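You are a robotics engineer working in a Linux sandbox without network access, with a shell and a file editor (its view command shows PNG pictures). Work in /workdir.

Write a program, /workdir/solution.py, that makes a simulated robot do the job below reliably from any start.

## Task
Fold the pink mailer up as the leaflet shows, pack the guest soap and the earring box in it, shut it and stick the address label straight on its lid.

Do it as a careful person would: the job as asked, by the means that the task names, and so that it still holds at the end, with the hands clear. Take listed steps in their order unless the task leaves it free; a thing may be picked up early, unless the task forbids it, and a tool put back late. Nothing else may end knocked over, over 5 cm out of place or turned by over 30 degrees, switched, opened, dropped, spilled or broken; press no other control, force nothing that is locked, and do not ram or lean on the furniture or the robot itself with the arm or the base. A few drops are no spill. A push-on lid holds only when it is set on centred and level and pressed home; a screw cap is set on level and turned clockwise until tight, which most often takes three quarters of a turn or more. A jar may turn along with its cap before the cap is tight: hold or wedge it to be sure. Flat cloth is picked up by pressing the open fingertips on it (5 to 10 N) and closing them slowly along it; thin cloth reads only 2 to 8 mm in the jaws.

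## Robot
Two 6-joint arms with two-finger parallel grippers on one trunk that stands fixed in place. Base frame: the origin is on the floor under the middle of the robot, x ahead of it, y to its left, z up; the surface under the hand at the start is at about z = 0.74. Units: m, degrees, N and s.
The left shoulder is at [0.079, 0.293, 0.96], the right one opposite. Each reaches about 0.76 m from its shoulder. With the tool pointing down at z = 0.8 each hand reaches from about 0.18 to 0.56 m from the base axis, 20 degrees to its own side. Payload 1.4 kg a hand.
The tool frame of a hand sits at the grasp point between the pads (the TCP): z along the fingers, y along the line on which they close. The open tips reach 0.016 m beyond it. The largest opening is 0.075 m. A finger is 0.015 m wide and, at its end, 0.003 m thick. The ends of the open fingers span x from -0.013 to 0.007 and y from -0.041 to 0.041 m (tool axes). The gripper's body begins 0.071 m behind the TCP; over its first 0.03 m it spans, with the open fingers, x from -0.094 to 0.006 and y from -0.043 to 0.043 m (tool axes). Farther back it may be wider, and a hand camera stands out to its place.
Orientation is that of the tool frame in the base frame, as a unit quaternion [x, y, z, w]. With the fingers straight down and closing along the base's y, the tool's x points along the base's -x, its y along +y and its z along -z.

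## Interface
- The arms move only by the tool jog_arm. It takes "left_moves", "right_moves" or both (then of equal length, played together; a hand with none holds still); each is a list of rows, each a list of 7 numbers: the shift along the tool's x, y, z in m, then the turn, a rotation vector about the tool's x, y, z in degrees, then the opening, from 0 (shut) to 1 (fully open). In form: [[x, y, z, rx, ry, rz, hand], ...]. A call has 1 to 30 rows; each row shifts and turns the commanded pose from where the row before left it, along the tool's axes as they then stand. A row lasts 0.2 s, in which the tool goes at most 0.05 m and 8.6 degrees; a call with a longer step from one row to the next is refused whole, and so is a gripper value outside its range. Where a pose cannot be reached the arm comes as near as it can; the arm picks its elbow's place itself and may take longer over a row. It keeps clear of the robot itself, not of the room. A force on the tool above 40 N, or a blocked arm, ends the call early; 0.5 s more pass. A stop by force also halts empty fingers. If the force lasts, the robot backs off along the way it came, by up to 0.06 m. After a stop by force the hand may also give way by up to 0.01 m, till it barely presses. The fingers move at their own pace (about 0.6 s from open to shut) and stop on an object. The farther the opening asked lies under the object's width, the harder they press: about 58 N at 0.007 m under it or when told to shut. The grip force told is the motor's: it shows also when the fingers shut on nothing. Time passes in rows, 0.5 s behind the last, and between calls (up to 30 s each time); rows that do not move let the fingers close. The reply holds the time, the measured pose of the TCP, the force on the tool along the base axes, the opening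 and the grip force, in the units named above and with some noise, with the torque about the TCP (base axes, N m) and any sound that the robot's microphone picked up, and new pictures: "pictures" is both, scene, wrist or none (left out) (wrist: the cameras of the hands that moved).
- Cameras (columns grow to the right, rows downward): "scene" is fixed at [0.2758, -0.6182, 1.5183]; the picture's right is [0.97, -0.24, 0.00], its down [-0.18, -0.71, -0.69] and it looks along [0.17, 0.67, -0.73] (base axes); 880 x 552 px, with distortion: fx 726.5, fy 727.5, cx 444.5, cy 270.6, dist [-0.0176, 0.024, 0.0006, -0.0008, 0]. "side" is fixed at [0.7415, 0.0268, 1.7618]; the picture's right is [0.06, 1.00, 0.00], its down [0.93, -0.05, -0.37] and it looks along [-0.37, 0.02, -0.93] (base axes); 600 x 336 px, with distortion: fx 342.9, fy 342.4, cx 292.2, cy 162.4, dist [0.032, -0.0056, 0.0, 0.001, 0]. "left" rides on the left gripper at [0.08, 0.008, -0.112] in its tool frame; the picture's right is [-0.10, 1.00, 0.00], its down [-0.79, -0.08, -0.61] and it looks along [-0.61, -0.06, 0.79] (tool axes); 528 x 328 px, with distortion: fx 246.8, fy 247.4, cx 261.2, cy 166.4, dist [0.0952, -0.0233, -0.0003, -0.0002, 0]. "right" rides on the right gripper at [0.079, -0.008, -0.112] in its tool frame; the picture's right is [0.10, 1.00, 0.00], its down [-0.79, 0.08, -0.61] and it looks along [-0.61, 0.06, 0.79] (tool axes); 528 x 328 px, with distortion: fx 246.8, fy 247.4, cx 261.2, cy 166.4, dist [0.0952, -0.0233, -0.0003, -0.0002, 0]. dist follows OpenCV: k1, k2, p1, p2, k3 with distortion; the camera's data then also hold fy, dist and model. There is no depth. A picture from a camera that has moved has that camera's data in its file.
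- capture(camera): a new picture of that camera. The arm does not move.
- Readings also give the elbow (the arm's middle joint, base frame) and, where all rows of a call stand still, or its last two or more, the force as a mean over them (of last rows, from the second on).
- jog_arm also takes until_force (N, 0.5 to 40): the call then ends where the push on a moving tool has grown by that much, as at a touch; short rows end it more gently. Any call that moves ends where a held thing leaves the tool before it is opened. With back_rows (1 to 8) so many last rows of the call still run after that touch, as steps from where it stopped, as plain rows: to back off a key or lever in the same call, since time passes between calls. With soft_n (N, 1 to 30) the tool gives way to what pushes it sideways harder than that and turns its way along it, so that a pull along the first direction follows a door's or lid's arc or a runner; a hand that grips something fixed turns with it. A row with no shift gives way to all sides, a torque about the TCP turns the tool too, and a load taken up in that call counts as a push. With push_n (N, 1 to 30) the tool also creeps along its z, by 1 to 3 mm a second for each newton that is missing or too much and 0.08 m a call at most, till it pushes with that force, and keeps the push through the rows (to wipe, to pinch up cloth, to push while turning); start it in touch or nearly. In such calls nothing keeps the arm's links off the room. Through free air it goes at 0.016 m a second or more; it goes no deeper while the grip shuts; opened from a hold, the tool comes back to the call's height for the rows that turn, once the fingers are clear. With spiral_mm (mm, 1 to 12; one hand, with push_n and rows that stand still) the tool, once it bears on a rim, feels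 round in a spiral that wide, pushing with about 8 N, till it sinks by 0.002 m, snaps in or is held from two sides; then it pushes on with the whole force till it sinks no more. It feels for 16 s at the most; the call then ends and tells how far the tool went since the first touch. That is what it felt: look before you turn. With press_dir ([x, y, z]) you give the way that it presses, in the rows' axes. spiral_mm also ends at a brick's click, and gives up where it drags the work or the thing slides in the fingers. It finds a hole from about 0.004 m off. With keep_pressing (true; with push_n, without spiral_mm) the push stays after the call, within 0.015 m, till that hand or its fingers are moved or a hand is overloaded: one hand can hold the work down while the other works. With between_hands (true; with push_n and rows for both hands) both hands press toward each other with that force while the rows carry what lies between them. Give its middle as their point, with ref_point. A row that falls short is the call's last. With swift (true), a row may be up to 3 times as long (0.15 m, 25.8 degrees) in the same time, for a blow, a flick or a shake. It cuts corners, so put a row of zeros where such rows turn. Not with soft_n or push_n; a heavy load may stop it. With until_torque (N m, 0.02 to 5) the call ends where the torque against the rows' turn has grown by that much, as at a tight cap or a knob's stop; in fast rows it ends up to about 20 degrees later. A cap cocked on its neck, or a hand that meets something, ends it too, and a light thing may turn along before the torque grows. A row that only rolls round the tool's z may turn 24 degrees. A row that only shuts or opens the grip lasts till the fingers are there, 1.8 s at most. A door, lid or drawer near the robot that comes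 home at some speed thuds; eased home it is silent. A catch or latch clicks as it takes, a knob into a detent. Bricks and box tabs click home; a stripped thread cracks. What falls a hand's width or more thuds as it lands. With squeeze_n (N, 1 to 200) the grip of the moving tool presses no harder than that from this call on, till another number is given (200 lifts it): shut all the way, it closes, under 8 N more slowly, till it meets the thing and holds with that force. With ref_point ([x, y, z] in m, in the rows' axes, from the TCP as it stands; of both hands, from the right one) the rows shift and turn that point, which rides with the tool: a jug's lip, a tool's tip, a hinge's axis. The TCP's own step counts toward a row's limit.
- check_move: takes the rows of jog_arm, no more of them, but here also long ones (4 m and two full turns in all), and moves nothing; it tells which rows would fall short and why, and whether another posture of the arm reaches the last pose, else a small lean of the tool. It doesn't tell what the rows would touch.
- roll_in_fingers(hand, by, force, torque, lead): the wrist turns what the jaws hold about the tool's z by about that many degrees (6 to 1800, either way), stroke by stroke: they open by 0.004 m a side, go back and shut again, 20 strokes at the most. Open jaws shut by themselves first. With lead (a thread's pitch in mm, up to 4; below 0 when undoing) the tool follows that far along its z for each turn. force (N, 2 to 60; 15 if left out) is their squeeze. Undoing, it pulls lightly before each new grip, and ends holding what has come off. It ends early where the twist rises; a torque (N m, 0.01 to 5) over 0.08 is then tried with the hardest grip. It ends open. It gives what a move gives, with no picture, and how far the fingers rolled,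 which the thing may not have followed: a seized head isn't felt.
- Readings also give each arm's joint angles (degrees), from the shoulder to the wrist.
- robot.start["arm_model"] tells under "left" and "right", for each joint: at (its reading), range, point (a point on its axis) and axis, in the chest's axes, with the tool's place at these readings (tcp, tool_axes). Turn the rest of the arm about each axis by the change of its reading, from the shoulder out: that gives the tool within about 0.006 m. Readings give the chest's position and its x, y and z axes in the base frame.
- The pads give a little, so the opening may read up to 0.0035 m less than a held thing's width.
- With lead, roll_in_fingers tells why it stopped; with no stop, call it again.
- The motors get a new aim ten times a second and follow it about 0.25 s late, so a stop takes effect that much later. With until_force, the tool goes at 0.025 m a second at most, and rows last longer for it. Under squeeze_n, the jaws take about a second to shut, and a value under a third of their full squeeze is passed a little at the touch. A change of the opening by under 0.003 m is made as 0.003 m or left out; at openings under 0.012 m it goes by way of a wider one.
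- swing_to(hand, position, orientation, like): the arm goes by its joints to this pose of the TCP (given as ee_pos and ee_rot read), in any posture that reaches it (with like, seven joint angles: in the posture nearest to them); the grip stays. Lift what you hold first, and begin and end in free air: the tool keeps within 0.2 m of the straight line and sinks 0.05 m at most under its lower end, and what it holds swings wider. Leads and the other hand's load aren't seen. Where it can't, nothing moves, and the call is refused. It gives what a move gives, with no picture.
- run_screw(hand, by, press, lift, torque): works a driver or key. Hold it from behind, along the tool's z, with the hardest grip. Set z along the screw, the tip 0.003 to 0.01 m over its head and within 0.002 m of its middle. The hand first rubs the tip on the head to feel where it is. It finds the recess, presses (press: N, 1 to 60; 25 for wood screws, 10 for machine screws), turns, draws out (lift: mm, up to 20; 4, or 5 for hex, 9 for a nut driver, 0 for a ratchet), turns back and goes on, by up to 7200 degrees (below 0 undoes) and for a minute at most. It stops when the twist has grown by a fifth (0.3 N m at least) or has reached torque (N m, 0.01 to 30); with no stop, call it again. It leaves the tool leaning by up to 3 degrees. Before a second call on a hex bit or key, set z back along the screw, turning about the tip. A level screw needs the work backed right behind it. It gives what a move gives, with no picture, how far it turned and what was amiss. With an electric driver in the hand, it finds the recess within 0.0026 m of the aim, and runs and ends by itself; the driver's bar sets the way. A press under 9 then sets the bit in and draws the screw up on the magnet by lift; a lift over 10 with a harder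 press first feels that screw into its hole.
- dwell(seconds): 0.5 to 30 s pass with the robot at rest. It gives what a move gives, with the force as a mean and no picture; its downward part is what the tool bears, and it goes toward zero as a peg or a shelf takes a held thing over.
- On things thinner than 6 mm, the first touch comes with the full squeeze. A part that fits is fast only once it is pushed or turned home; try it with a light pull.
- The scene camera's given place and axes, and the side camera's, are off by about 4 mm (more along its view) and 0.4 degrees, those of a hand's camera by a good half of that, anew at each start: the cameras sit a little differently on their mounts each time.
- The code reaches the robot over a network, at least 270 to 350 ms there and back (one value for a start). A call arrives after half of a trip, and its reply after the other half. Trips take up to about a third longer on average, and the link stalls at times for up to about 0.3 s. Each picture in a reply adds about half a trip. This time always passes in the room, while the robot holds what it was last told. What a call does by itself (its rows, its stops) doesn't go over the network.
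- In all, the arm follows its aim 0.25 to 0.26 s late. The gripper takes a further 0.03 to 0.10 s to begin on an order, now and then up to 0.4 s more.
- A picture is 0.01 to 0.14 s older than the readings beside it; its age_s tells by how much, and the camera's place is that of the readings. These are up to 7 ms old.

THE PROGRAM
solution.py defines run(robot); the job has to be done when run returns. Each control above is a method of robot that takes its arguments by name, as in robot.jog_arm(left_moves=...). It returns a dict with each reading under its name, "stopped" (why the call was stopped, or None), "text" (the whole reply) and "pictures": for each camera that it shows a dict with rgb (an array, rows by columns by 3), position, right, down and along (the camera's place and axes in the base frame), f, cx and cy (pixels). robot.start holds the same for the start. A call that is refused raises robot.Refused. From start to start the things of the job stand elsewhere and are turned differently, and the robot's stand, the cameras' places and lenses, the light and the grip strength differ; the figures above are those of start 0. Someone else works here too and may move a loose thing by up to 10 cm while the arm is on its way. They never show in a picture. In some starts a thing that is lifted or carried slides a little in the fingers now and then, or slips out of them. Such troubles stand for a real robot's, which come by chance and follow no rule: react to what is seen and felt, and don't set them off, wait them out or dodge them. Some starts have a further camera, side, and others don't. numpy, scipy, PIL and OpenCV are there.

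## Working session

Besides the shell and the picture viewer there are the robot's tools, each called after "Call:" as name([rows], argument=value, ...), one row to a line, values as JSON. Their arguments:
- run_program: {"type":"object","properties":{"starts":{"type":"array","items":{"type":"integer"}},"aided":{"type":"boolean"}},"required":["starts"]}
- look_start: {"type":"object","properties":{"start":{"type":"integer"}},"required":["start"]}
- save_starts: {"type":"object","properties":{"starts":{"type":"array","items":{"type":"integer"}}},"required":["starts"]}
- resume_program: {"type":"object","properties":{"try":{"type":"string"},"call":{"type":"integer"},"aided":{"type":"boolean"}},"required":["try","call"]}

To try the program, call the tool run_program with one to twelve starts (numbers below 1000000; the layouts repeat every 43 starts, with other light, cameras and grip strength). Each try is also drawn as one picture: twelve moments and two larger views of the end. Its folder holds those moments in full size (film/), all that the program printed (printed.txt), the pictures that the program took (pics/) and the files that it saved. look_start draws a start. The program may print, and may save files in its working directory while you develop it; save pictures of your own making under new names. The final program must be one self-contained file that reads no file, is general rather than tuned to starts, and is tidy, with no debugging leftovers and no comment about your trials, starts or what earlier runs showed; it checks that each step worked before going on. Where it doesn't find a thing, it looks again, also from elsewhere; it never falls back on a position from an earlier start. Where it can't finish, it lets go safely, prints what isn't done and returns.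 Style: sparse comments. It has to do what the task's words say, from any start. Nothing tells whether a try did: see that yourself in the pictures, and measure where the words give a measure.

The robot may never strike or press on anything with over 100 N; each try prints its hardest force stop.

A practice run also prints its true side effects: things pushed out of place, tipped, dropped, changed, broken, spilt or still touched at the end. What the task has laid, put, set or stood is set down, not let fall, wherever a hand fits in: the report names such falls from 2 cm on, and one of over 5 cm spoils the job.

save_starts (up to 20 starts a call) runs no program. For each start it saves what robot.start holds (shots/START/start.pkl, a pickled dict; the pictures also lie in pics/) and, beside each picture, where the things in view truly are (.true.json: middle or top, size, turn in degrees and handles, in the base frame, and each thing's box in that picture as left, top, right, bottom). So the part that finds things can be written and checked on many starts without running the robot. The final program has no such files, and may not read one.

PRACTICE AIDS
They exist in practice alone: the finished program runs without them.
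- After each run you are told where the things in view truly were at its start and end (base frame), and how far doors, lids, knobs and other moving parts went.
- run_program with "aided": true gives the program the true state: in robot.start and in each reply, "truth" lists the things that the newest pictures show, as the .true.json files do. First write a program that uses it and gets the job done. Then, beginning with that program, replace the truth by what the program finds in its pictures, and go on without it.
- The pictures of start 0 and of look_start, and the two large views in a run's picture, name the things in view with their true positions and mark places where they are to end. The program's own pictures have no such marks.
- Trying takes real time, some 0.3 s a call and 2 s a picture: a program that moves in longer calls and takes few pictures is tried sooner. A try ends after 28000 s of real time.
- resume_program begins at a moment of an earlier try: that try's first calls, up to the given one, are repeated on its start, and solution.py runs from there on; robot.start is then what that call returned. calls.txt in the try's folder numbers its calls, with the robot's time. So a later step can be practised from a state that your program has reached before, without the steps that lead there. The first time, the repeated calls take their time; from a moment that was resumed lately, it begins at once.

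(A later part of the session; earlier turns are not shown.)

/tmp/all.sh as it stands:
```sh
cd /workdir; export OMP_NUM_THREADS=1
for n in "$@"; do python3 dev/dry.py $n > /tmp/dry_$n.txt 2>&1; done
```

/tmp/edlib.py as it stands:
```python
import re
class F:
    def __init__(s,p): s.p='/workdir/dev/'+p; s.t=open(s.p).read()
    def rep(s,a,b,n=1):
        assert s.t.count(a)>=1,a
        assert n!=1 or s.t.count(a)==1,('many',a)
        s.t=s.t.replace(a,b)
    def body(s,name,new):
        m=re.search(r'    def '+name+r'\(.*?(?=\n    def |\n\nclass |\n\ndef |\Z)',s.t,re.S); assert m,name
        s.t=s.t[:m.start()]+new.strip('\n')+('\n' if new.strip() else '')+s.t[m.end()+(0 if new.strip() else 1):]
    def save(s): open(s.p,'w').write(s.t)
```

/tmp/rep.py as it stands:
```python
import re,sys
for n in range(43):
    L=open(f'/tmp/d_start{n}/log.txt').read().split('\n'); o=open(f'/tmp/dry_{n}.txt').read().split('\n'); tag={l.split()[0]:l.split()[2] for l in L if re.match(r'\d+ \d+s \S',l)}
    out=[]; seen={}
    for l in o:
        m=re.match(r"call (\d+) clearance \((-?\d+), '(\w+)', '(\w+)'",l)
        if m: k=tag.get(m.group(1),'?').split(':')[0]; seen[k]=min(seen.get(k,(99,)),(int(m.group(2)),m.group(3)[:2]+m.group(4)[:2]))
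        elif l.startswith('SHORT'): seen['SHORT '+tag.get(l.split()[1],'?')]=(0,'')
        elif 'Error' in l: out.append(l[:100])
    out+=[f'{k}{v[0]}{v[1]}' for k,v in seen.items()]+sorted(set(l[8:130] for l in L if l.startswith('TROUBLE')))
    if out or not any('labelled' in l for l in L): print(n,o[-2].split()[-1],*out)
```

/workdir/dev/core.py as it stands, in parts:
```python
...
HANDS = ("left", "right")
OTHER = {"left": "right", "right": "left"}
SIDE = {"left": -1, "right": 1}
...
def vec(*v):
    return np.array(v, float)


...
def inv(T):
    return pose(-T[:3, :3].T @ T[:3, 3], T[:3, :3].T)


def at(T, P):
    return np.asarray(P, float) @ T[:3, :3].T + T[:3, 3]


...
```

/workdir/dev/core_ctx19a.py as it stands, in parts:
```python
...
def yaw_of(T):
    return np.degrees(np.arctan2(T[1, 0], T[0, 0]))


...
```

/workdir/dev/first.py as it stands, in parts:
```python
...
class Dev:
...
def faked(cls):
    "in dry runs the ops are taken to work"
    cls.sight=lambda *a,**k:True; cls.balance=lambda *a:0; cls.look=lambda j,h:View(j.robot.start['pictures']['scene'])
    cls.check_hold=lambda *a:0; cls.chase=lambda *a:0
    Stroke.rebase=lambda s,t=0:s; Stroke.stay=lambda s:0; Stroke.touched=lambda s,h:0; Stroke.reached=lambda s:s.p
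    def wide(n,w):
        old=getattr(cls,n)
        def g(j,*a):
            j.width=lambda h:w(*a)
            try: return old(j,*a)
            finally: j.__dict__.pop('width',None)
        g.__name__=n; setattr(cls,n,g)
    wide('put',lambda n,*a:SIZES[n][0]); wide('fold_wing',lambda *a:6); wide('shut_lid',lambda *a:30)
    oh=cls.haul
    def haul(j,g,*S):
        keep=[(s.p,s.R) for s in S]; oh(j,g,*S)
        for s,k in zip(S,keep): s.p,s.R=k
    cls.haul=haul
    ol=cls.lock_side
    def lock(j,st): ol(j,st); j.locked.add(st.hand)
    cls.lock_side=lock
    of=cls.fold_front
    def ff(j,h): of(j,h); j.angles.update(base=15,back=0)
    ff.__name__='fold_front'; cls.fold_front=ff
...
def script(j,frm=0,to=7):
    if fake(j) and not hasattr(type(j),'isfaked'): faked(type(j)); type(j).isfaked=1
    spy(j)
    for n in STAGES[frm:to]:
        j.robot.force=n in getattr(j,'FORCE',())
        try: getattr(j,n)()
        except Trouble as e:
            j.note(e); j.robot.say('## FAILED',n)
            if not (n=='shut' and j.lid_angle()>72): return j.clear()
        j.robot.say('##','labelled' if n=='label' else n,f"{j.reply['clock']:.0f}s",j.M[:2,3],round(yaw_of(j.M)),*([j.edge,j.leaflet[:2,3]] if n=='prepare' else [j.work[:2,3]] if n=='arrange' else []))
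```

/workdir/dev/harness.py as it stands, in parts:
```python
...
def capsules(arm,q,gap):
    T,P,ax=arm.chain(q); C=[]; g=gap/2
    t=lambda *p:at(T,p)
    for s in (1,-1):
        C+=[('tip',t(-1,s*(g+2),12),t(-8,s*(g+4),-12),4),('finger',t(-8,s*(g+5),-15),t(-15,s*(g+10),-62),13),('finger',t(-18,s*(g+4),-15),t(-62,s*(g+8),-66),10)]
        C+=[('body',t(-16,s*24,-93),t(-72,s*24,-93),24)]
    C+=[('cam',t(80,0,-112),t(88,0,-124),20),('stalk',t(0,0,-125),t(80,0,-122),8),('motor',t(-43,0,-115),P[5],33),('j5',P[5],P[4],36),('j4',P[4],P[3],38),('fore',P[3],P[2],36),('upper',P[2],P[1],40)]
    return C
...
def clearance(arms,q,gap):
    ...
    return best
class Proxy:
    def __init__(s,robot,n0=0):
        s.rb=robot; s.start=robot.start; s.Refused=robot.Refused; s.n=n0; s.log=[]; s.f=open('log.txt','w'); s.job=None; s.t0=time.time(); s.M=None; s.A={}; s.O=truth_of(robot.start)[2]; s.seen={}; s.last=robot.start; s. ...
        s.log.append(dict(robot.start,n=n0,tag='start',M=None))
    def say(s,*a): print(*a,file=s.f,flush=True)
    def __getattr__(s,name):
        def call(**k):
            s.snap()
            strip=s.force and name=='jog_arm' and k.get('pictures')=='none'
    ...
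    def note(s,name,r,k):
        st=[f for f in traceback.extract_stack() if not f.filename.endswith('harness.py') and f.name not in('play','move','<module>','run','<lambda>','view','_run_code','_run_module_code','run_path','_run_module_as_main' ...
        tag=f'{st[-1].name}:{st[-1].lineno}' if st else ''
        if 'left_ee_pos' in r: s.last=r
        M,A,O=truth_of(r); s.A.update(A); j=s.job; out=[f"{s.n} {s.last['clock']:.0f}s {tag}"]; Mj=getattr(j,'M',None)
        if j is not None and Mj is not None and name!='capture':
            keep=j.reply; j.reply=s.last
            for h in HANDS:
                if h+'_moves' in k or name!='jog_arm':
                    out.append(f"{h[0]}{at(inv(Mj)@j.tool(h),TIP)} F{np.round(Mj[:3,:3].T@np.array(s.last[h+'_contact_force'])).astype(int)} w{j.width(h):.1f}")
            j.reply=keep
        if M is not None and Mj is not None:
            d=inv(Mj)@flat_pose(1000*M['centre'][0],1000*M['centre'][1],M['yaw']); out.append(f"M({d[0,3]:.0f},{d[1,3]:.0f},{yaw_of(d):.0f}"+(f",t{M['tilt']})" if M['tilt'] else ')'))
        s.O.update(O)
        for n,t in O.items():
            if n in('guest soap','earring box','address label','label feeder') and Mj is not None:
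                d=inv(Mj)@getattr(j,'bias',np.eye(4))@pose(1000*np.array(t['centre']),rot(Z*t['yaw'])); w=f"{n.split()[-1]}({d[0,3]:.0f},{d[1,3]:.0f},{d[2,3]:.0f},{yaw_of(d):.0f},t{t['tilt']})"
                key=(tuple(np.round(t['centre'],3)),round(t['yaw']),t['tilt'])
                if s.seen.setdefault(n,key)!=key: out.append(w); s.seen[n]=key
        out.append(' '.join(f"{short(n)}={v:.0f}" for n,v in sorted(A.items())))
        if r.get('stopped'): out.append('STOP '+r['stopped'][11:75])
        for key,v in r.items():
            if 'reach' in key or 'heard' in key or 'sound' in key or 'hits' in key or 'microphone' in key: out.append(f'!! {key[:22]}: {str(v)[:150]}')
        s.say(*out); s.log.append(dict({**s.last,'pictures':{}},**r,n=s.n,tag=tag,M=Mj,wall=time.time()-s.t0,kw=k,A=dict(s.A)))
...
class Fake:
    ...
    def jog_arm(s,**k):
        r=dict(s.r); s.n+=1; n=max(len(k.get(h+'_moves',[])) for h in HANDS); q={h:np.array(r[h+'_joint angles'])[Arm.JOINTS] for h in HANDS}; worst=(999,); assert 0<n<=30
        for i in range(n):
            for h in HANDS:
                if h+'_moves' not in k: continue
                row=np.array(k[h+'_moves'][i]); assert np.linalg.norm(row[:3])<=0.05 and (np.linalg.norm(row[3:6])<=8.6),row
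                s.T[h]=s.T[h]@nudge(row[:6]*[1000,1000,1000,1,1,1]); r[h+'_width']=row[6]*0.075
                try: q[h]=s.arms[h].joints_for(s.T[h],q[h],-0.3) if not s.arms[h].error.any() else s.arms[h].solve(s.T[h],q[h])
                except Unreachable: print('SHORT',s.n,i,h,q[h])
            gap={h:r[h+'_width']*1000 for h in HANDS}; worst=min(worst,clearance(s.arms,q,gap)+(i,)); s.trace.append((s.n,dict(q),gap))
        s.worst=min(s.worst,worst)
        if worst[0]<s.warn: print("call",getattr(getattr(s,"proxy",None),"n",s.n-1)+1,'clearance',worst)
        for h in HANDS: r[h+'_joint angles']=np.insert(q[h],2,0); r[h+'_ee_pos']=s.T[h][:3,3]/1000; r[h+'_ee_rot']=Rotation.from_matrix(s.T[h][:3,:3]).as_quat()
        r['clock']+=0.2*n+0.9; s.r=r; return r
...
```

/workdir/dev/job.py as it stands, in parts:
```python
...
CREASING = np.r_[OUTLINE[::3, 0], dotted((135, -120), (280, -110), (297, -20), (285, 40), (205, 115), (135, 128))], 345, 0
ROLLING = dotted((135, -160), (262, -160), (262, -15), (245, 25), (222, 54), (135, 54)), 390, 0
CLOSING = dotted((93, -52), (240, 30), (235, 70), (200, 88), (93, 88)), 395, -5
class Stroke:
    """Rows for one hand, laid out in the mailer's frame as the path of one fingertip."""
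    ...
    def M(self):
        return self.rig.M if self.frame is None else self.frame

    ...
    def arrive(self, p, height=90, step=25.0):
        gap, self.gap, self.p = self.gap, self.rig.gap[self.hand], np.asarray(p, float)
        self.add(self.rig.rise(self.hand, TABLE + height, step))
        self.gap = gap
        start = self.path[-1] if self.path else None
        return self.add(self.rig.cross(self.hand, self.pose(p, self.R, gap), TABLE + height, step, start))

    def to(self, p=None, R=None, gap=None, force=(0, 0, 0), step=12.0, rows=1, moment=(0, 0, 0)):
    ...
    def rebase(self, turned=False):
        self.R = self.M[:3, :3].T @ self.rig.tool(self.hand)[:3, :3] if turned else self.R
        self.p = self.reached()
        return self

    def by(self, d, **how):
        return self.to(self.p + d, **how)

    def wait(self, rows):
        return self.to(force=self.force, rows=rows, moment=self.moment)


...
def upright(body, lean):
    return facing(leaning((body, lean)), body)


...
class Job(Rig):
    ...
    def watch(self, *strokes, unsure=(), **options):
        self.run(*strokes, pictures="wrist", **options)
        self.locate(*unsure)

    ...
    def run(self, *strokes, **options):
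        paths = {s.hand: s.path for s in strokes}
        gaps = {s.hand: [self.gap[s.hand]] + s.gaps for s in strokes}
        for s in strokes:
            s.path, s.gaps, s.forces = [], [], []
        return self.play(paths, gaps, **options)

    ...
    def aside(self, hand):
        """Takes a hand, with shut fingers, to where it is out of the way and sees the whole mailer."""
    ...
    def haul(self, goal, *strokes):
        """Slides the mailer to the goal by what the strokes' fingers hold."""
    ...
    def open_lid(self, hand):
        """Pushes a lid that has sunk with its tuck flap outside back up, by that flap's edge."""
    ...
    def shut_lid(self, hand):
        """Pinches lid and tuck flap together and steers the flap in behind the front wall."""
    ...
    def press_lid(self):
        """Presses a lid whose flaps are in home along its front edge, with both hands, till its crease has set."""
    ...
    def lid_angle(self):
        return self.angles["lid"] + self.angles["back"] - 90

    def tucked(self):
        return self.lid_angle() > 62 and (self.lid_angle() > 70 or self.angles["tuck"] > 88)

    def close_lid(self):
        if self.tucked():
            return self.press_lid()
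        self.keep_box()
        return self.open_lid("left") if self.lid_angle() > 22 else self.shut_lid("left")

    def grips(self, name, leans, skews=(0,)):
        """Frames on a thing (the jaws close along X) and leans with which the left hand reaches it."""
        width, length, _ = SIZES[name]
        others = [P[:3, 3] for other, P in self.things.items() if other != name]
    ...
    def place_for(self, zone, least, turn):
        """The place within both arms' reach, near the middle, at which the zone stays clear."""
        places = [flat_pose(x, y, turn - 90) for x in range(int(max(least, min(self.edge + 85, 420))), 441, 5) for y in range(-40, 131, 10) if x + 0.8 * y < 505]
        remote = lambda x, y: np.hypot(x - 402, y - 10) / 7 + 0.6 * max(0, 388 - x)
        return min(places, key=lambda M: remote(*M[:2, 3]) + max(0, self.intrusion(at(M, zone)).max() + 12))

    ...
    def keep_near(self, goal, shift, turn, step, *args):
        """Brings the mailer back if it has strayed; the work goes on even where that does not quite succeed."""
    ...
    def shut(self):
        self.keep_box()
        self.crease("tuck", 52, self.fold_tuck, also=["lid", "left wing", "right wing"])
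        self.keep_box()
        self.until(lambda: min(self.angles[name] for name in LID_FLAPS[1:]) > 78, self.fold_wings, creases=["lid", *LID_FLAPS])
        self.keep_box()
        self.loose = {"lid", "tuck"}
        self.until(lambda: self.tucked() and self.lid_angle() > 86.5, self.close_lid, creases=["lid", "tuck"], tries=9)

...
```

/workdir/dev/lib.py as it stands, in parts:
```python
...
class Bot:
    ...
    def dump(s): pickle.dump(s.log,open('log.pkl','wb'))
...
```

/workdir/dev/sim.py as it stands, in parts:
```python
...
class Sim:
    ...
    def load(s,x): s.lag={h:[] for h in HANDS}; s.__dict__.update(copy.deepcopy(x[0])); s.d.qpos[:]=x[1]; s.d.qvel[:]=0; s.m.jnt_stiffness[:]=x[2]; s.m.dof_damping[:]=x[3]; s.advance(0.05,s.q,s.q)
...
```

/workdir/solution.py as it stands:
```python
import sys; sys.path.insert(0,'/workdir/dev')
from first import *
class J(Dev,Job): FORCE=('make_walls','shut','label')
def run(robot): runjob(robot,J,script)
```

View /workdir/runs/056_start143/film.png

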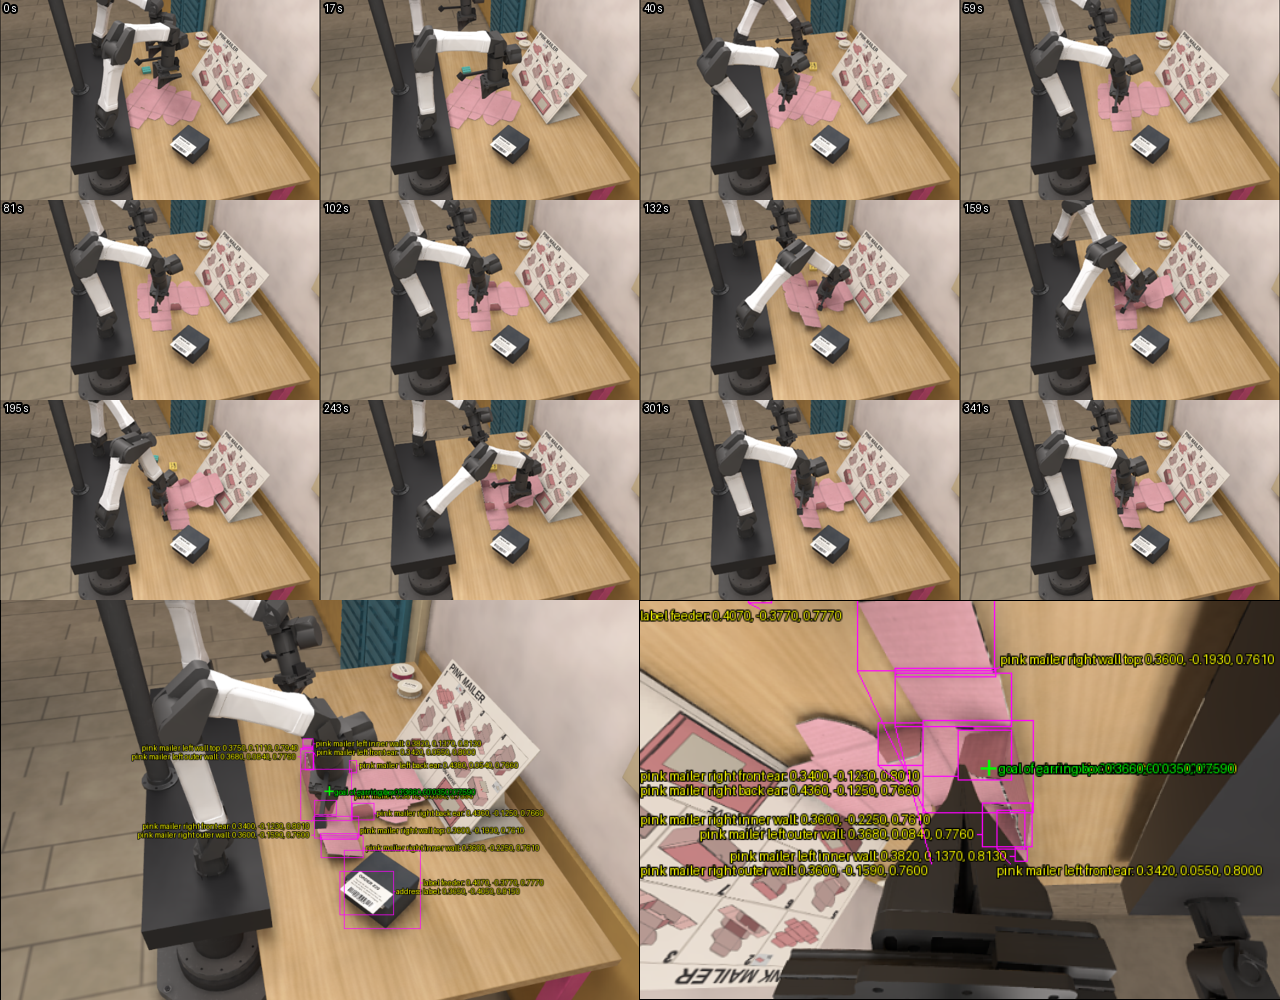

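```bash
cd /workdir; cat runs/056_start143/printed.txt | tail -12 | cut -c1-400
```

```text
(no output)
```

```bash
cd /workdir; export OMP_NUM_THREADS=1; cat > /tmp/e4.py <<'EOF'
import sys; sys.path.insert(0,'/tmp')
from edlib import F
f=F('job.py')
f.body('keep_box','''
    def fetch_box(self):
        """Takes the open mailer back to its place by the front wall."""
        hand = "left" if self.M[1, 3] > -20 else "right"
        s = SIDE[hand]
        stroke = Stroke(self, hand, upright(-s * X, 40), gap=36).arrive((s * 35, -52, 82), 120)
        self.watch(stroke.wait(1), self.aside(OTHER[hand]))
        self.run(stroke.to((s * 35, -51, 45)).to(gap=0).wait(1), squeeze_n=200)
        self.haul(self.work, stroke.rebase(True))
        self.run(stroke.to(rows=1).to(gap=28).wait(1).by(vec(s * 15, 0, 45), step=20))

    def keep_box(self):
        self.keep_near(self.work, 24, 7, self.fetch_box)
''')
f.rep('''        if self.tucked():
            return self.press_lid()
        self.keep_box()
        return self.open_lid("left") if self.lid_angle() > 22 else self.shut_lid("left")
''','''        if self.tucked():
            self.press_lid()
        elif self.lid_angle() > 22:
            self.open_lid("left")
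        else:
            self.keep_box()
            self.shut_lid("left")
''')
f.rep('''        self.keep_box()
        self.loose = {"lid", "tuck"}''','''        self.loose = {"lid", "tuck"}''')
f.save()
f=F('harness.py')
f.rep('''class Proxy:''','''def room_gap(arms,q,gap,j):
    best=(999,'','')
    if getattr(j,'feeder',None) is None: return best
    for h in HANDS:
        for n,a,b,r in capsules(arms[h],q[h],gap[h]):
            P=a+(b-a)*np.linspace(0,1,8)[:,None]; Fp=at(inv(j.feeder),P); L=at(inv(j.leaflet),P)
            d=np.linalg.norm(np.maximum(abs(Fp-(0,41,0))-(60,68,75),0),axis=1).min()-r
            best=min(best,(round(d)+12,h+n,'FEEDER'))
            d=np.linalg.norm(np.maximum(np.c_[abs(L[:,0])-200,(0.35*L[:,2]-L[:,1])/1.06,L[:,2]-290],0),axis=1).min()-r
            best=min(best,(round(d)+12,h+n,'LEAF'))
    return best
class Proxy:''')
f.rep('''worst=min(worst,clearance(s.arms,q,gap)+(i,));''','''worst=min(worst,clearance(s.arms,q,gap)+(i,),room_gap(s.arms,q,gap,getattr(getattr(s,'proxy',None),'job',None))+(i,));''')
f.save()
f=F('first.py')
f.rep("wide('shut_lid',lambda *a:30)","wide('shut_lid',lambda *a:30)\n    op=cls.pin_wall\n    def pw(j,h):\n        Stroke.reached=lambda s:s.p+5*Z\n        try: return op(j,h)\n        finally: Stroke.reached=lambda s:s.p\n    cls.pin_wall=pw")
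f.rep("def lock(j,st): ol(j,st);","def lock(j,st,*a): ol(j,st,*a);")
f.rep("j.robot.say('##','labelled'","j.robot.say('##','labelled'")
f.save()
EOF
python3 /tmp/e4.py; sed -i "s/m.group(3)\[:2\]+m.group(4)\[:2\]/m.group(3)[:9]+m.group(4)[:4]/" /tmp/rep.py; time (sh /tmp/all.sh $(seq 0 2 42) & sh /tmp/all.sh $(seq 1 2 41); wait); python3 /tmp/rep.py; for n in $(seq 0 42); do grep -h "## shut\|## labelled" /tmp/d_start$n/log.txt | tr '\n' ' ' | sed "s/^/$n /"; echo; done | cut -c1-110
```

```text
0 535 take_label8righttipFEED
1 535 slide20rightcamFEED take_label9righttipFEED
2 539 take_label10righttipFEED
3 569 take_label8righttipFEED
4 518 take_label8righttipFEED
5 504 fold_back_ear23bodyfing take_label8righttipFEED
6 515 watch22rightcamFEED take_label8righttipFEED
7 573 watch15rightcamFEED take_label8righttipFEED
8 592 take_label11rightfingFEED
9 583 watch9rightcamFEED slide22rightcamFEED take_label8righttipFEED
10 537 take_label8righttipFEED
11 546 take_label8righttipFEED
12 532 slide17rightcamFEED watch18rightcamFEED take_label12righttipFEED
13 502 watch20rightcamFEED slide18rightcamFEED take_label8righttipFEED
14 536 crease_side14rightfingFEED take_label10righttipFEED
15 558 take_label12righttipFEED
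16 562 take_label5rightfingFEED
17 554 slide11rightcamFEED watch19rightcamFEED roll_side23rightfingFEED take_label8righttipFEED
18 550 take_label9righttipFEED
19 553 watch20rightcamFEED slide20rightcamFEED take_label8righttipFEED
20 552 take_label8righttipFEED
21 587 take_label8righttipFEED
22 522 take_label8righttipFEED
23 545 slide19rightcamFEED watch19rightcamFEED take_label8righttipFEED lay_label22rightbodyFEED
24 572 watch19rightcamFEED take_label8rightfingFEED
25 522 take_label8righttipFEED
26 568 watch23rightcamFEED take_label8righttipFEED
27 550 watch16rightcamFEED take_label8righttipFEED
28 537 take_label13righttipFEED
29 567 roll_side18rightfingFEED fold_wing23rightcamFEED leave22rightcamFEED take_label9righttipFEED
30 545 slide14rightcamFEED watch14rightcamFEED take_label13righttipFEED
31 559 take_label8righttipFEED
32 523 watch20rightcamFEED take_label8righttipFEED
33 553 take_label8righttipFEED
34 583 take_label8rightfingFEED
35 554 watch18rightcamFEED slide18rightcamFEED take_label8righttipFEED
36 564 slide23rightcamFEED watch23rightcamFEED take_label8righttipFEED
37 552 take_label8righttipFEED
38 532 take_label9righttipFEED
39 537 take_label8righttipFEED
40 570 slide12rightcamFEED watch9rightcamFEED take_label8righttipFEED lay_label23rightbodyFEED
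41 518 take_label9righttipFEED
42 504 take_label8righttipFEED
0 ## shut 454s [400.  10.] -95 ## labelled 535s [490.   0.] -90 
1 ## shut 456s [400.  10.] -95 ## labelled 535s [450.   0.] -75 
2 ## shut 457s [400.  10.] -95 ## labelled 539s [490.   0.] -90 
3 ## shut 489s [395. 110.] -95 ## labelled 569s [450.   0.] -90 
4 ## shut 450s [400.  10.] -95 ## labelled 518s [400.  10.] -95 
5 ## shut 437s [400.  10.] -95 ## labelled 504s [400.  10.] -95 
6 ## shut 434s [400.  10.] -95 ## labelled 515s [410.   0.] -45 
7 ## shut 494s [395.  10.] -95 ## labelled 573s [450.   0.] -90 
8 ## shut 509s [400.  10.] -95 ## labelled 592s [450.   0.] -60 
9 ## shut 501s [400.  10.] -95 ## labelled 583s [490.   0.] -90 
10 ## shut 455s [400.  10.] -95 ## labelled 537s [490.   0.] -90 
11 ## shut 465s [420.  10.] -95 ## labelled 546s [490.   0.] -90 
12 ## shut 451s [400.  10.] -95 ## labelled 532s [410.   0.] -60 
13 ## shut 434s [400.  10.] -95 ## labelled 502s [400.  10.] -95 
14 ## shut 454s [400.  10.] -95 ## labelled 536s [490.   0.] -90 
15 ## shut 475s [400.  10.] -95 ## labelled 558s [490.   0.] -90 
16 ## shut 476s [400.  10.] -95 ## labelled 562s [490.  45.] -45 
17 ## shut 476s [415.  40.] -95 ## labelled 554s [450.   0.] -90 
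18 ## shut 471s [400.  10.] -95 ## labelled 550s [450.   0.] -75 
19 ## shut 470s [400.  10.] -95 ## labelled 553s [490.   0.] -90 
20 ## shut 471s [400.  10.] -95 ## labelled 552s [490.   0.] -90 
21 ## shut 505s [400.  10.] -95 ## labelled 587s [490.   0.] -90 
22 ## shut 455s [400.  10.] -95 ## labelled 522s [400.  10.] -95 
23 ## shut 465s [395.  60.] -95 ## labelled 545s [410.   0.] -45 
24 ## shut 489s [400.  10.] -95 ## labelled 572s [450.   0.] -60 
25 ## shut 454s [400.  10.] -95 ## labelled 522s [400.  10.] -95 
26 ## shut 487s [400.  10.] -95 ## labelled 568s [490.   0.] -90 
27 ## shut 471s [400.  70.] -95 ## labelled 550s [450.   0.] -90 
28 ## shut 456s [400.  10.] -95 ## labelled 537s [410.   0.] -45 
29 ## shut 487s [400.  10.] -95 ## labelled 567s [410.   0.] -60 
30 ## shut 464s [400.  10.] -95 ## labelled 545s [410.   0.] -45 
31 ## shut 480s [400.  10.] -95 ## labelled 559s [450.   0.] -90 
32 ## shut 456s [420.  10.] -95 ## labelled 523s [420.  10.] -95 
33 ## shut 470s [400.  10.] -95 ## labelled 553s [490.   0.] -90 
34 ## shut 500s [400.  10.] -95 ## labelled 583s [450.   0.] -60 
35 ## shut 473s [400.  10.] -95 ## labelled 554s [410.   0.] -45 
36 ## shut 486s [400.  10.] -95 ## labelled 564s [450.   0.] -90 
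37 ## shut 484s [400.  10.] -95 ## labelled 552s [400.  10.] -95 
38 ## shut 452s [400.  10.] -95 ## labelled 532s [450.   0.] -75 
39 ## shut 455s [400.  10.] -95 ## labelled 537s [410.   0.] -45 
40 ## shut 489s [395.  20.] -95 ## labelled 570s [410.   0.] -45 
41 ## shut 438s [400.  10.] -95 ## labelled 518s [410.   0.] -60 
42 ## shut 437s [400.  10.] -95 ## labelled 504s [400.  10.] -95 
real	4m35.727s
user	8m49.858s
sys	0m4.602s
```

```bash
cd /workdir; grep -n "^18[3-9] \|^19[0-4] " -A1 runs/056_start135/log.txt | cut -c1-200 | grep -v "^--"; grep "calibrated" runs/056_start135/log.txt
```

```text
251:183 552s retreat:274 r[ 29.2  32.2 235.2] F[ 0  0 -1] w74.9 M(50,26,-1) soap(10,30,12,-91,t0) box(71,28,12,84,t0) B=90 LBE=89 LFE=89 LI=97 LT=82 LW=90 LWg=1 L=-0 RT=79 RWg=-0 T=61
252:184 556s retreat:277 l[-179.7  -75.   195.1] F[ 0 -1 -2] w0.0 r[180.2 -68.8 195.6] F[0 2 1] w0.0 M(50,26,-1) F=90 LT=82 LWg=1 L=-0 RBE=90 RFE=90 RI=100 RT=79 RW=90 RWg=-0 T=61
253-   seeF 0.78 0.6s [-6 -2  0]
254:185 561s slide:956 l[-103.8   -5.6   51.3] F[-14  -6  11] w0.0 r[92.1 -3.4 50.7] F[3 2 6] w0.0 M(-15,26,1) soap(-53,28,12,-89,t0) box(8,28,12,86,t0) LBE=91 LFE=91 LI=97 LT=82 LW=90 LWg=1 RBE=90 RF
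255:186 563s watch:234 l[-97.2   6.   50. ] F[-4  4  4] w0.0 r[98.9  2.2 50.9] F[11  5 10] w0.0 M(-4,35,-1) soap(-44,39,12,-91,t0) box(17,38,12,84,t0) LBE=91 LFE=91 LI=97 LT=82 LW=90 RBE=91 RFE=91 RI=
256-   see 0.59 0.0s [-2 -8  3]
257:187 566s slide:972 l[-111.3  -20.8   47.9] F[1 3 1] w0.0 r[112.1 -29.   45.7] F[-1  3 -2] w0.0 M(-6,5,-1) box(15,8,12,83,t0) LBE=89 LFE=89 LI=97 LT=82 LW=90 LWg=1 RBE=90 RFE=90 RI=100 RT=79 RW=90
258:188 568s retreat:277 l[-174.6  -83.3  194.8] F[0 4 1] w0.0 r[188.2 -55.3 195.7] F[-1  4  1] w0.0 M(-6,5,-1) box(16,8,12,83,t0) LFE=89 LI=97 LT=82 LW=90 LWg=1 RFE=90 RI=100 RT=79 RW=90 RWg=-0 T=61
259-   seeF 0.79 0.0s [-1 -2  1]
260:189 572s slide:956 l[-99.3  -4.   51.3] F[-9 -2 10] w0.0 r[96.2 -3.9 50.5] F[ 9 -2  6] w0.0 M(-9,24,-0) soap(-48,27,12,-91,t0) box(13,26,12,84,t0) LBE=91 LFE=91 LI=97 LT=82 LW=90 RBE=90 RFE=90 RI=
261:190 574s watch:234 l[-98.5  12.1  51. ] F[-9  6  8] w0.0 r[96.5  1.4 50.2] F[8 6 8] w0.0 M(-6,36,-4) soap(-45,41,12,-94,t0) box(16,36,12,82,t0) LBE=91 LFE=91 LI=97 LT=82 LW=90 RBE=90 RFE=90 RI=101
262:191 574s look:915 M(-6,36,-4) LBE=91 LFE=91 LI=97 LT=82 LW=90 RBE=90 RFE=90 RI=101 RT=79 RW=90 RWg=-0
263:192 574s look:915 M(-6,36,-4) LBE=91 LFE=91 LI=97 LT=82 LW=90 RBE=90 RFE=90 RI=101 RT=79 RW=90 RWg=-0
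264-   see 0.77 0.2s [ 0 -3  1]
265:193 578s slide:972 l[-113.8  -32.4   45.6] F[ 1  3 -1] w0.0 r[110.8 -25.5  47.3] F[-3  3 -2] w0.0 M(-7,0,1) soap(-47,3,12,-89,t0) box(14,3,12,86,t0) LBE=89 LFE=89 LI=97 LT=82 LW=90 RBE=90 RFE=90 R
266:194 581s retreat:277 l[-168.3 -102.1  194.2] F[0 3 1] w0.0 r[191.4 -40.1 193.8] F[-1  2  0] w0.0 M(-7,0,1) LFE=89 LT=82 LW=90 LWg=1 RBE=90 RFE=90 RI=101 RT=78 RW=90 RWg=-0 T=62
267-   seeF 0.76 0.0s [-1 -1  0]
   calibrated True bias [ 9.  -1.5 -0.3 -1.1] [ 1.6 -0.6  0.4 -1.9  1.8  1.1] [-0.5 -0.3  0.3  0.2  2.2  0.5]
```

```bash
cd /workdir; export OMP_NUM_THREADS=1; cat > /tmp/pl.py <<'EOF'
import sys,pickle; sys.path.insert(0,'/workdir/dev')
from first import *
for n in range(43):
    S=pickle.load(open(f'/tmp/d_start{n}/states.pkl','rb')); j=Job.__new__(Job); j.__dict__.update(pickle.loads(S[max(S)]))
    out=[]
    for zone in (CREASING,ROLLING,CLOSING):
        M=j.place_for(*zone); P=at(M,zone[0]); F,L=at(inv(j.feeder),P),at(inv(j.leaflet),P)
        f=np.minimum(60-abs(F[:,0]),68-abs(F[:,1]-41)).max(); l=np.minimum(200-abs(L[:,0]),L[:,1]).max()
        out.append((M[:2,3],round(f),round(l)))
    if max(max(o[1:]) for o in out)>-14: print(n,*out,'leaf',j.leaflet[:2,3],round(yaw_of(j.leaflet)),j.edge)
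EOF
python3 /tmp/pl.py; grep -n "clearance" /tmp/dry_9.txt | head; grep "^##" /tmp/d_start9/log.txt; grep -c . /tmp/d_start9/log.txt
```

```text
0 (array([390.,  50.]), -13, -351) (array([400.,  10.]), -25, -554) (array([400.,  10.]), -15, -528) leaf [1008.  132.] -90 227.0
1 (array([400.,  40.]), -14, -299) (array([400.,  10.]), -13, -512) (array([400.,  10.]), -44, -486) leaf [966.  12.] -90 192.0
2 (array([350.,  10.]), -48, -13) (array([400.,  10.]), -65, -176) (array([400.,  10.]), -57, -150) leaf [630.  18.] -90 192.0
3 (array([385., 130.]), -12, -74) (array([390.,  90.]), -14, -282) (array([395., 110.]), -15, -251) leaf [726.  36.] -90 192.0
4 (array([402.,  10.]), -13, -96) (array([400.,  10.]), -70, -321) (array([400.,  10.]), -58, -293) leaf [762.1 123.9] -87 287.0
5 (array([385., 130.]), -12, -26) (array([400.,  10.]), -43, -224) (array([400.,  10.]), -22, -198) leaf [678.  90.] -90 187.0
8 (array([345., -30.]), -33, -13) (array([400.,  10.]), -81, -193) (array([400.,  10.]), -175, -162) leaf [642.5 -84.3] -81 182.0
14 (array([345., -40.]), 5, 9) (array([400.,  10.]), -47, -162) (array([400.,  10.]), -50, -133) leaf [612.2 -76.2] -84 197.0
17 (array([392.,  90.]), -14, -109) (array([390.,  50.]), -14, -313) (array([415.,  40.]), -13, -268) leaf [762.1 -75.9] -93 267.0
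22 (array([385.,  70.]), -8, -9) (array([400.,  10.]), -31, -232) (array([400.,  10.]), -17, -203) leaf [660.2 133.8] -84 182.0
23 (array([370.,  80.]), -11, -10) (array([395.,  10.]), -15, -234) (array([395.,  60.]), -9, -195) leaf [678.5 -78.3] -81 202.0
25 (array([370.,  10.]), -60, -11) (array([400.,  10.]), -75, -194) (array([400.,  10.]), -69, -168) leaf [648.  66.] -90 192.0
27 (array([390., 110.]), -16, -315) (array([395.,  60.]), -14, -523) (array([400.,  70.]), -13, -492) leaf [972. 132.] -90 187.0
28 (array([380.,  10.]), -67, -13) (array([400.,  10.]), -94, -206) (array([400.,  10.]), -127, -180) leaf [660. -36.] -90 187.0
29 (array([395.,  60.]), -16, -12) (array([395.,  20.]), -13, -203) (array([400.,  10.]), -13, -182) leaf [672.2 -19.8] -96 192.0
30 (array([347., -10.]), -86, 27) (array([400.,  10.]), -125, -141) (array([400.,  10.]), -123, -114) leaf [588.1   9.9] -87 262.0
34 (array([400.,  20.]), -13, -48) (array([400.,  10.]), -30, -242) (array([400.,  10.]), -65, -227) leaf [ 708.2 -103.8] -96 132.0
35 (array([395.,  10.]), -12, -19) (array([400.,  10.]), -31, -237) (array([400.,  10.]), -29, -209) leaf [678.1 123.9] -87 202.0
40 (array([392.,  60.]), -11, -67) (array([400.,  20.]), -13, -306) (array([395.,  20.]), -13, -280) leaf [720.5 155.7] -81 292.0
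42 (array([370.,  50.]), -15, -11) (array([400.,  10.]), -22, -183) (array([400.,  10.]), -11, -164) leaf [654.1 104.1] -93 192.0
1:call 26 clearance (22, 'rightcam', 'FEEDER', 9)
2:call 27 clearance (22, 'rightcam', 'FEEDER', 0)
3:call 30 clearance (12, 'rightcam', 'FEEDER', 14)
4:call 31 clearance (9, 'rightcam', 'FEEDER', 1)
5:call 171 clearance (8, 'righttip', 'FEEDER', 3)
6:call 172 clearance (8, 'righttip', 'FEEDER', 0)
7:call 173 clearance (8, 'righttip', 'FEEDER', 0)
8:call 174 clearance (19, 'righttip', 'FEEDER', 0)
## prepare 21s [526.5 -11. ] 124 257.0 [792.2  97.8]
## arrange 103s [400.  10.] -90 [400.  10.]
## make_creases 257s [400.  10.] -90
## make_walls 351s [400.  10.] -95
## fill 408s [400.  10.] -95
## shut 501s [400.  10.] -95
## labelled 583s [490.   0.] -90
200
```

```bash
cd /workdir; export OMP_NUM_THREADS=1; sed -n '/^class Arm/,/def hull/p' dev/core.py; cat dev/dry.py; python3 - <<'EOF'
import sys,pickle; sys.path.insert(0,'/workdir/dev')
from first import *
S=pickle.load(open('/workdir/runs/056_start143/states.pkl','rb'))
j=Job.__new__(Job); j.__dict__.update(pickle.loads(S[83])); print(j.M[:2,3],yaw_of(j.M),j.feeder[:2,3],yaw_of(j.feeder),j.angles)
pickle.dump(j.__dict__,open('/tmp/j143.pkl','wb'))
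EOF
```

```text
class Arm:
    JOINTS = [0, 1, 3, 4, 5, 6]
    STIFFNESS = vec(270, 400, 300, 17, 14, 9)

    def __init__(self, model, chest):
        pick = lambda key: np.array(model[key], float)[self.JOINTS]
        self.home, self.limits = pick("at"), pick("range")
        self.points = at(chest, 1000 * pick("point"))
        self.axes = np.array([chest[:3, :3] @ unit(a) for a in pick("axis")])
        axes = Rotation.from_matrix(np.array(model["tool_axes"]).T).as_matrix()
        self.tool = chest @ pose(1000 * np.array(model["tcp"]), axes)
        self.error = np.zeros(6)
        self.mount = np.eye(4)

    def chain(self, q):
        T, points, axes = np.eye(4), [], []
        for p, a, turn in zip(self.points, self.axes, q - self.home):
            points.append(at(T, p))
            axes.append(T[:3, :3] @ a)
            T = T @ about(p, a * turn)
        return T @ self.tool, np.array(points), np.array(axes)

    def forward(self, q):
        return self.chain(q)[0]

    def guess(self, T):
        wrist = at(T, (-43, 0, -167))[:2] - self.points[0, :2]
        heading = np.degrees(np.arctan2(wrist[1], wrist[0]))
        roll = wrap(np.degrees(np.arctan2(-T[1, 0], -T[0, 0])) - heading)
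        sense = np.sign(self.axes[0, 2])
        return vec(sense * heading, 35, 80, 50, 90, -sense * np.clip(roll, -110, 110))

    def solve(self, T, near=None):
        for q in ([] if near is None else [near]) + [self.guess(T)]:
            for _ in range(30):
                C, points, axes = self.chain(q)
                e = np.r_[T[:3, 3] - C[:3, 3], 3 * rotvec(T[:3, :3] @ C[:3, :3].T)]
                if e @ e < 0.003:
                    return q
                J = np.c_[np.radians(np.cross(axes, C[:3, 3] - points)), 3 * axes].T
                dq = np.linalg.solve(J.T @ J + 0.002 * np.eye(6), J.T @ e)
                q = np.clip(q + dq * min(1, 25 / abs(dq).max()), self.limits[:, 0] - 6, self.limits[:, 1] + 6)
        raise Unreachable("a pose is out of reach")

    def joints_for(self, T, near=None, margin=0.5):
        """The joint readings at which the tool truly is at T."""
        q = self.solve(T, near) - self.error
        if (q < self.limits[:, 0] + margin).any() or (q > self.limits[:, 1] - margin).any():
            raise Unreachable("a pose lies beyond a joint's range")
        return q

    def room(self, q):
        """How far the wrist, the gripper and its camera stay from the robot's own base."""
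        T, points, _ = self.chain(q)
        parts = np.r_[points[3:], at(T, [(88, 0, -124), (-72, 24, -93), (-72, -24, -93)])]
        beyond = np.maximum(parts[:, [0, 2]] - (180, 863), 0)
        return (np.linalg.norm(beyond, axis=1) - (38, 36, 33, 20, 24, 24)).min()

    def hull(self, q):
import sys,os; sys.path.insert(0,'/workdir/dev'); sys.path.insert(0,'/workdir')
import solution, harness
for n in sys.argv[1:]:
    os.makedirs(f'/tmp/d_start{n}',exist_ok=True); os.chdir(f'/tmp/d_start{n}')
    f=harness.Fake(int(n),getattr(solution,'RESS',{}).get(int(n))); solution.run(f); print(n,'calls',f.n,'sim time',round(f.r['clock']))
[350.4 -43.9] -91.72423428136727 [ 355.5 -411.6] -58.00000000000001 {'base': np.float64(24.203825782364696), 'front': np.float64(81.62580171265998), 'back': np.float64(2.8192269379520245), 'lid': np.float64(0.0), 'tuck': np.float64(0.0), 'left front ear': np.float64(90.49995171319462), 'left back ear': np.float64(85.1799280981819), 'left wing': np.float64(0.0), 'left wall': np.float64(35.0), 'left top': np.float64(0.0), 'left inner': np.float64(0.0), 'right front ear': np.float64(97.57801923079406), 'right back ear': np.float64(85.94219393846504), 'right wing': np.float64(0.0), 'right wall': np.float64(0.0), 'right top': np.float64(0.0), 'right inner': np.float64(0.0)}
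```

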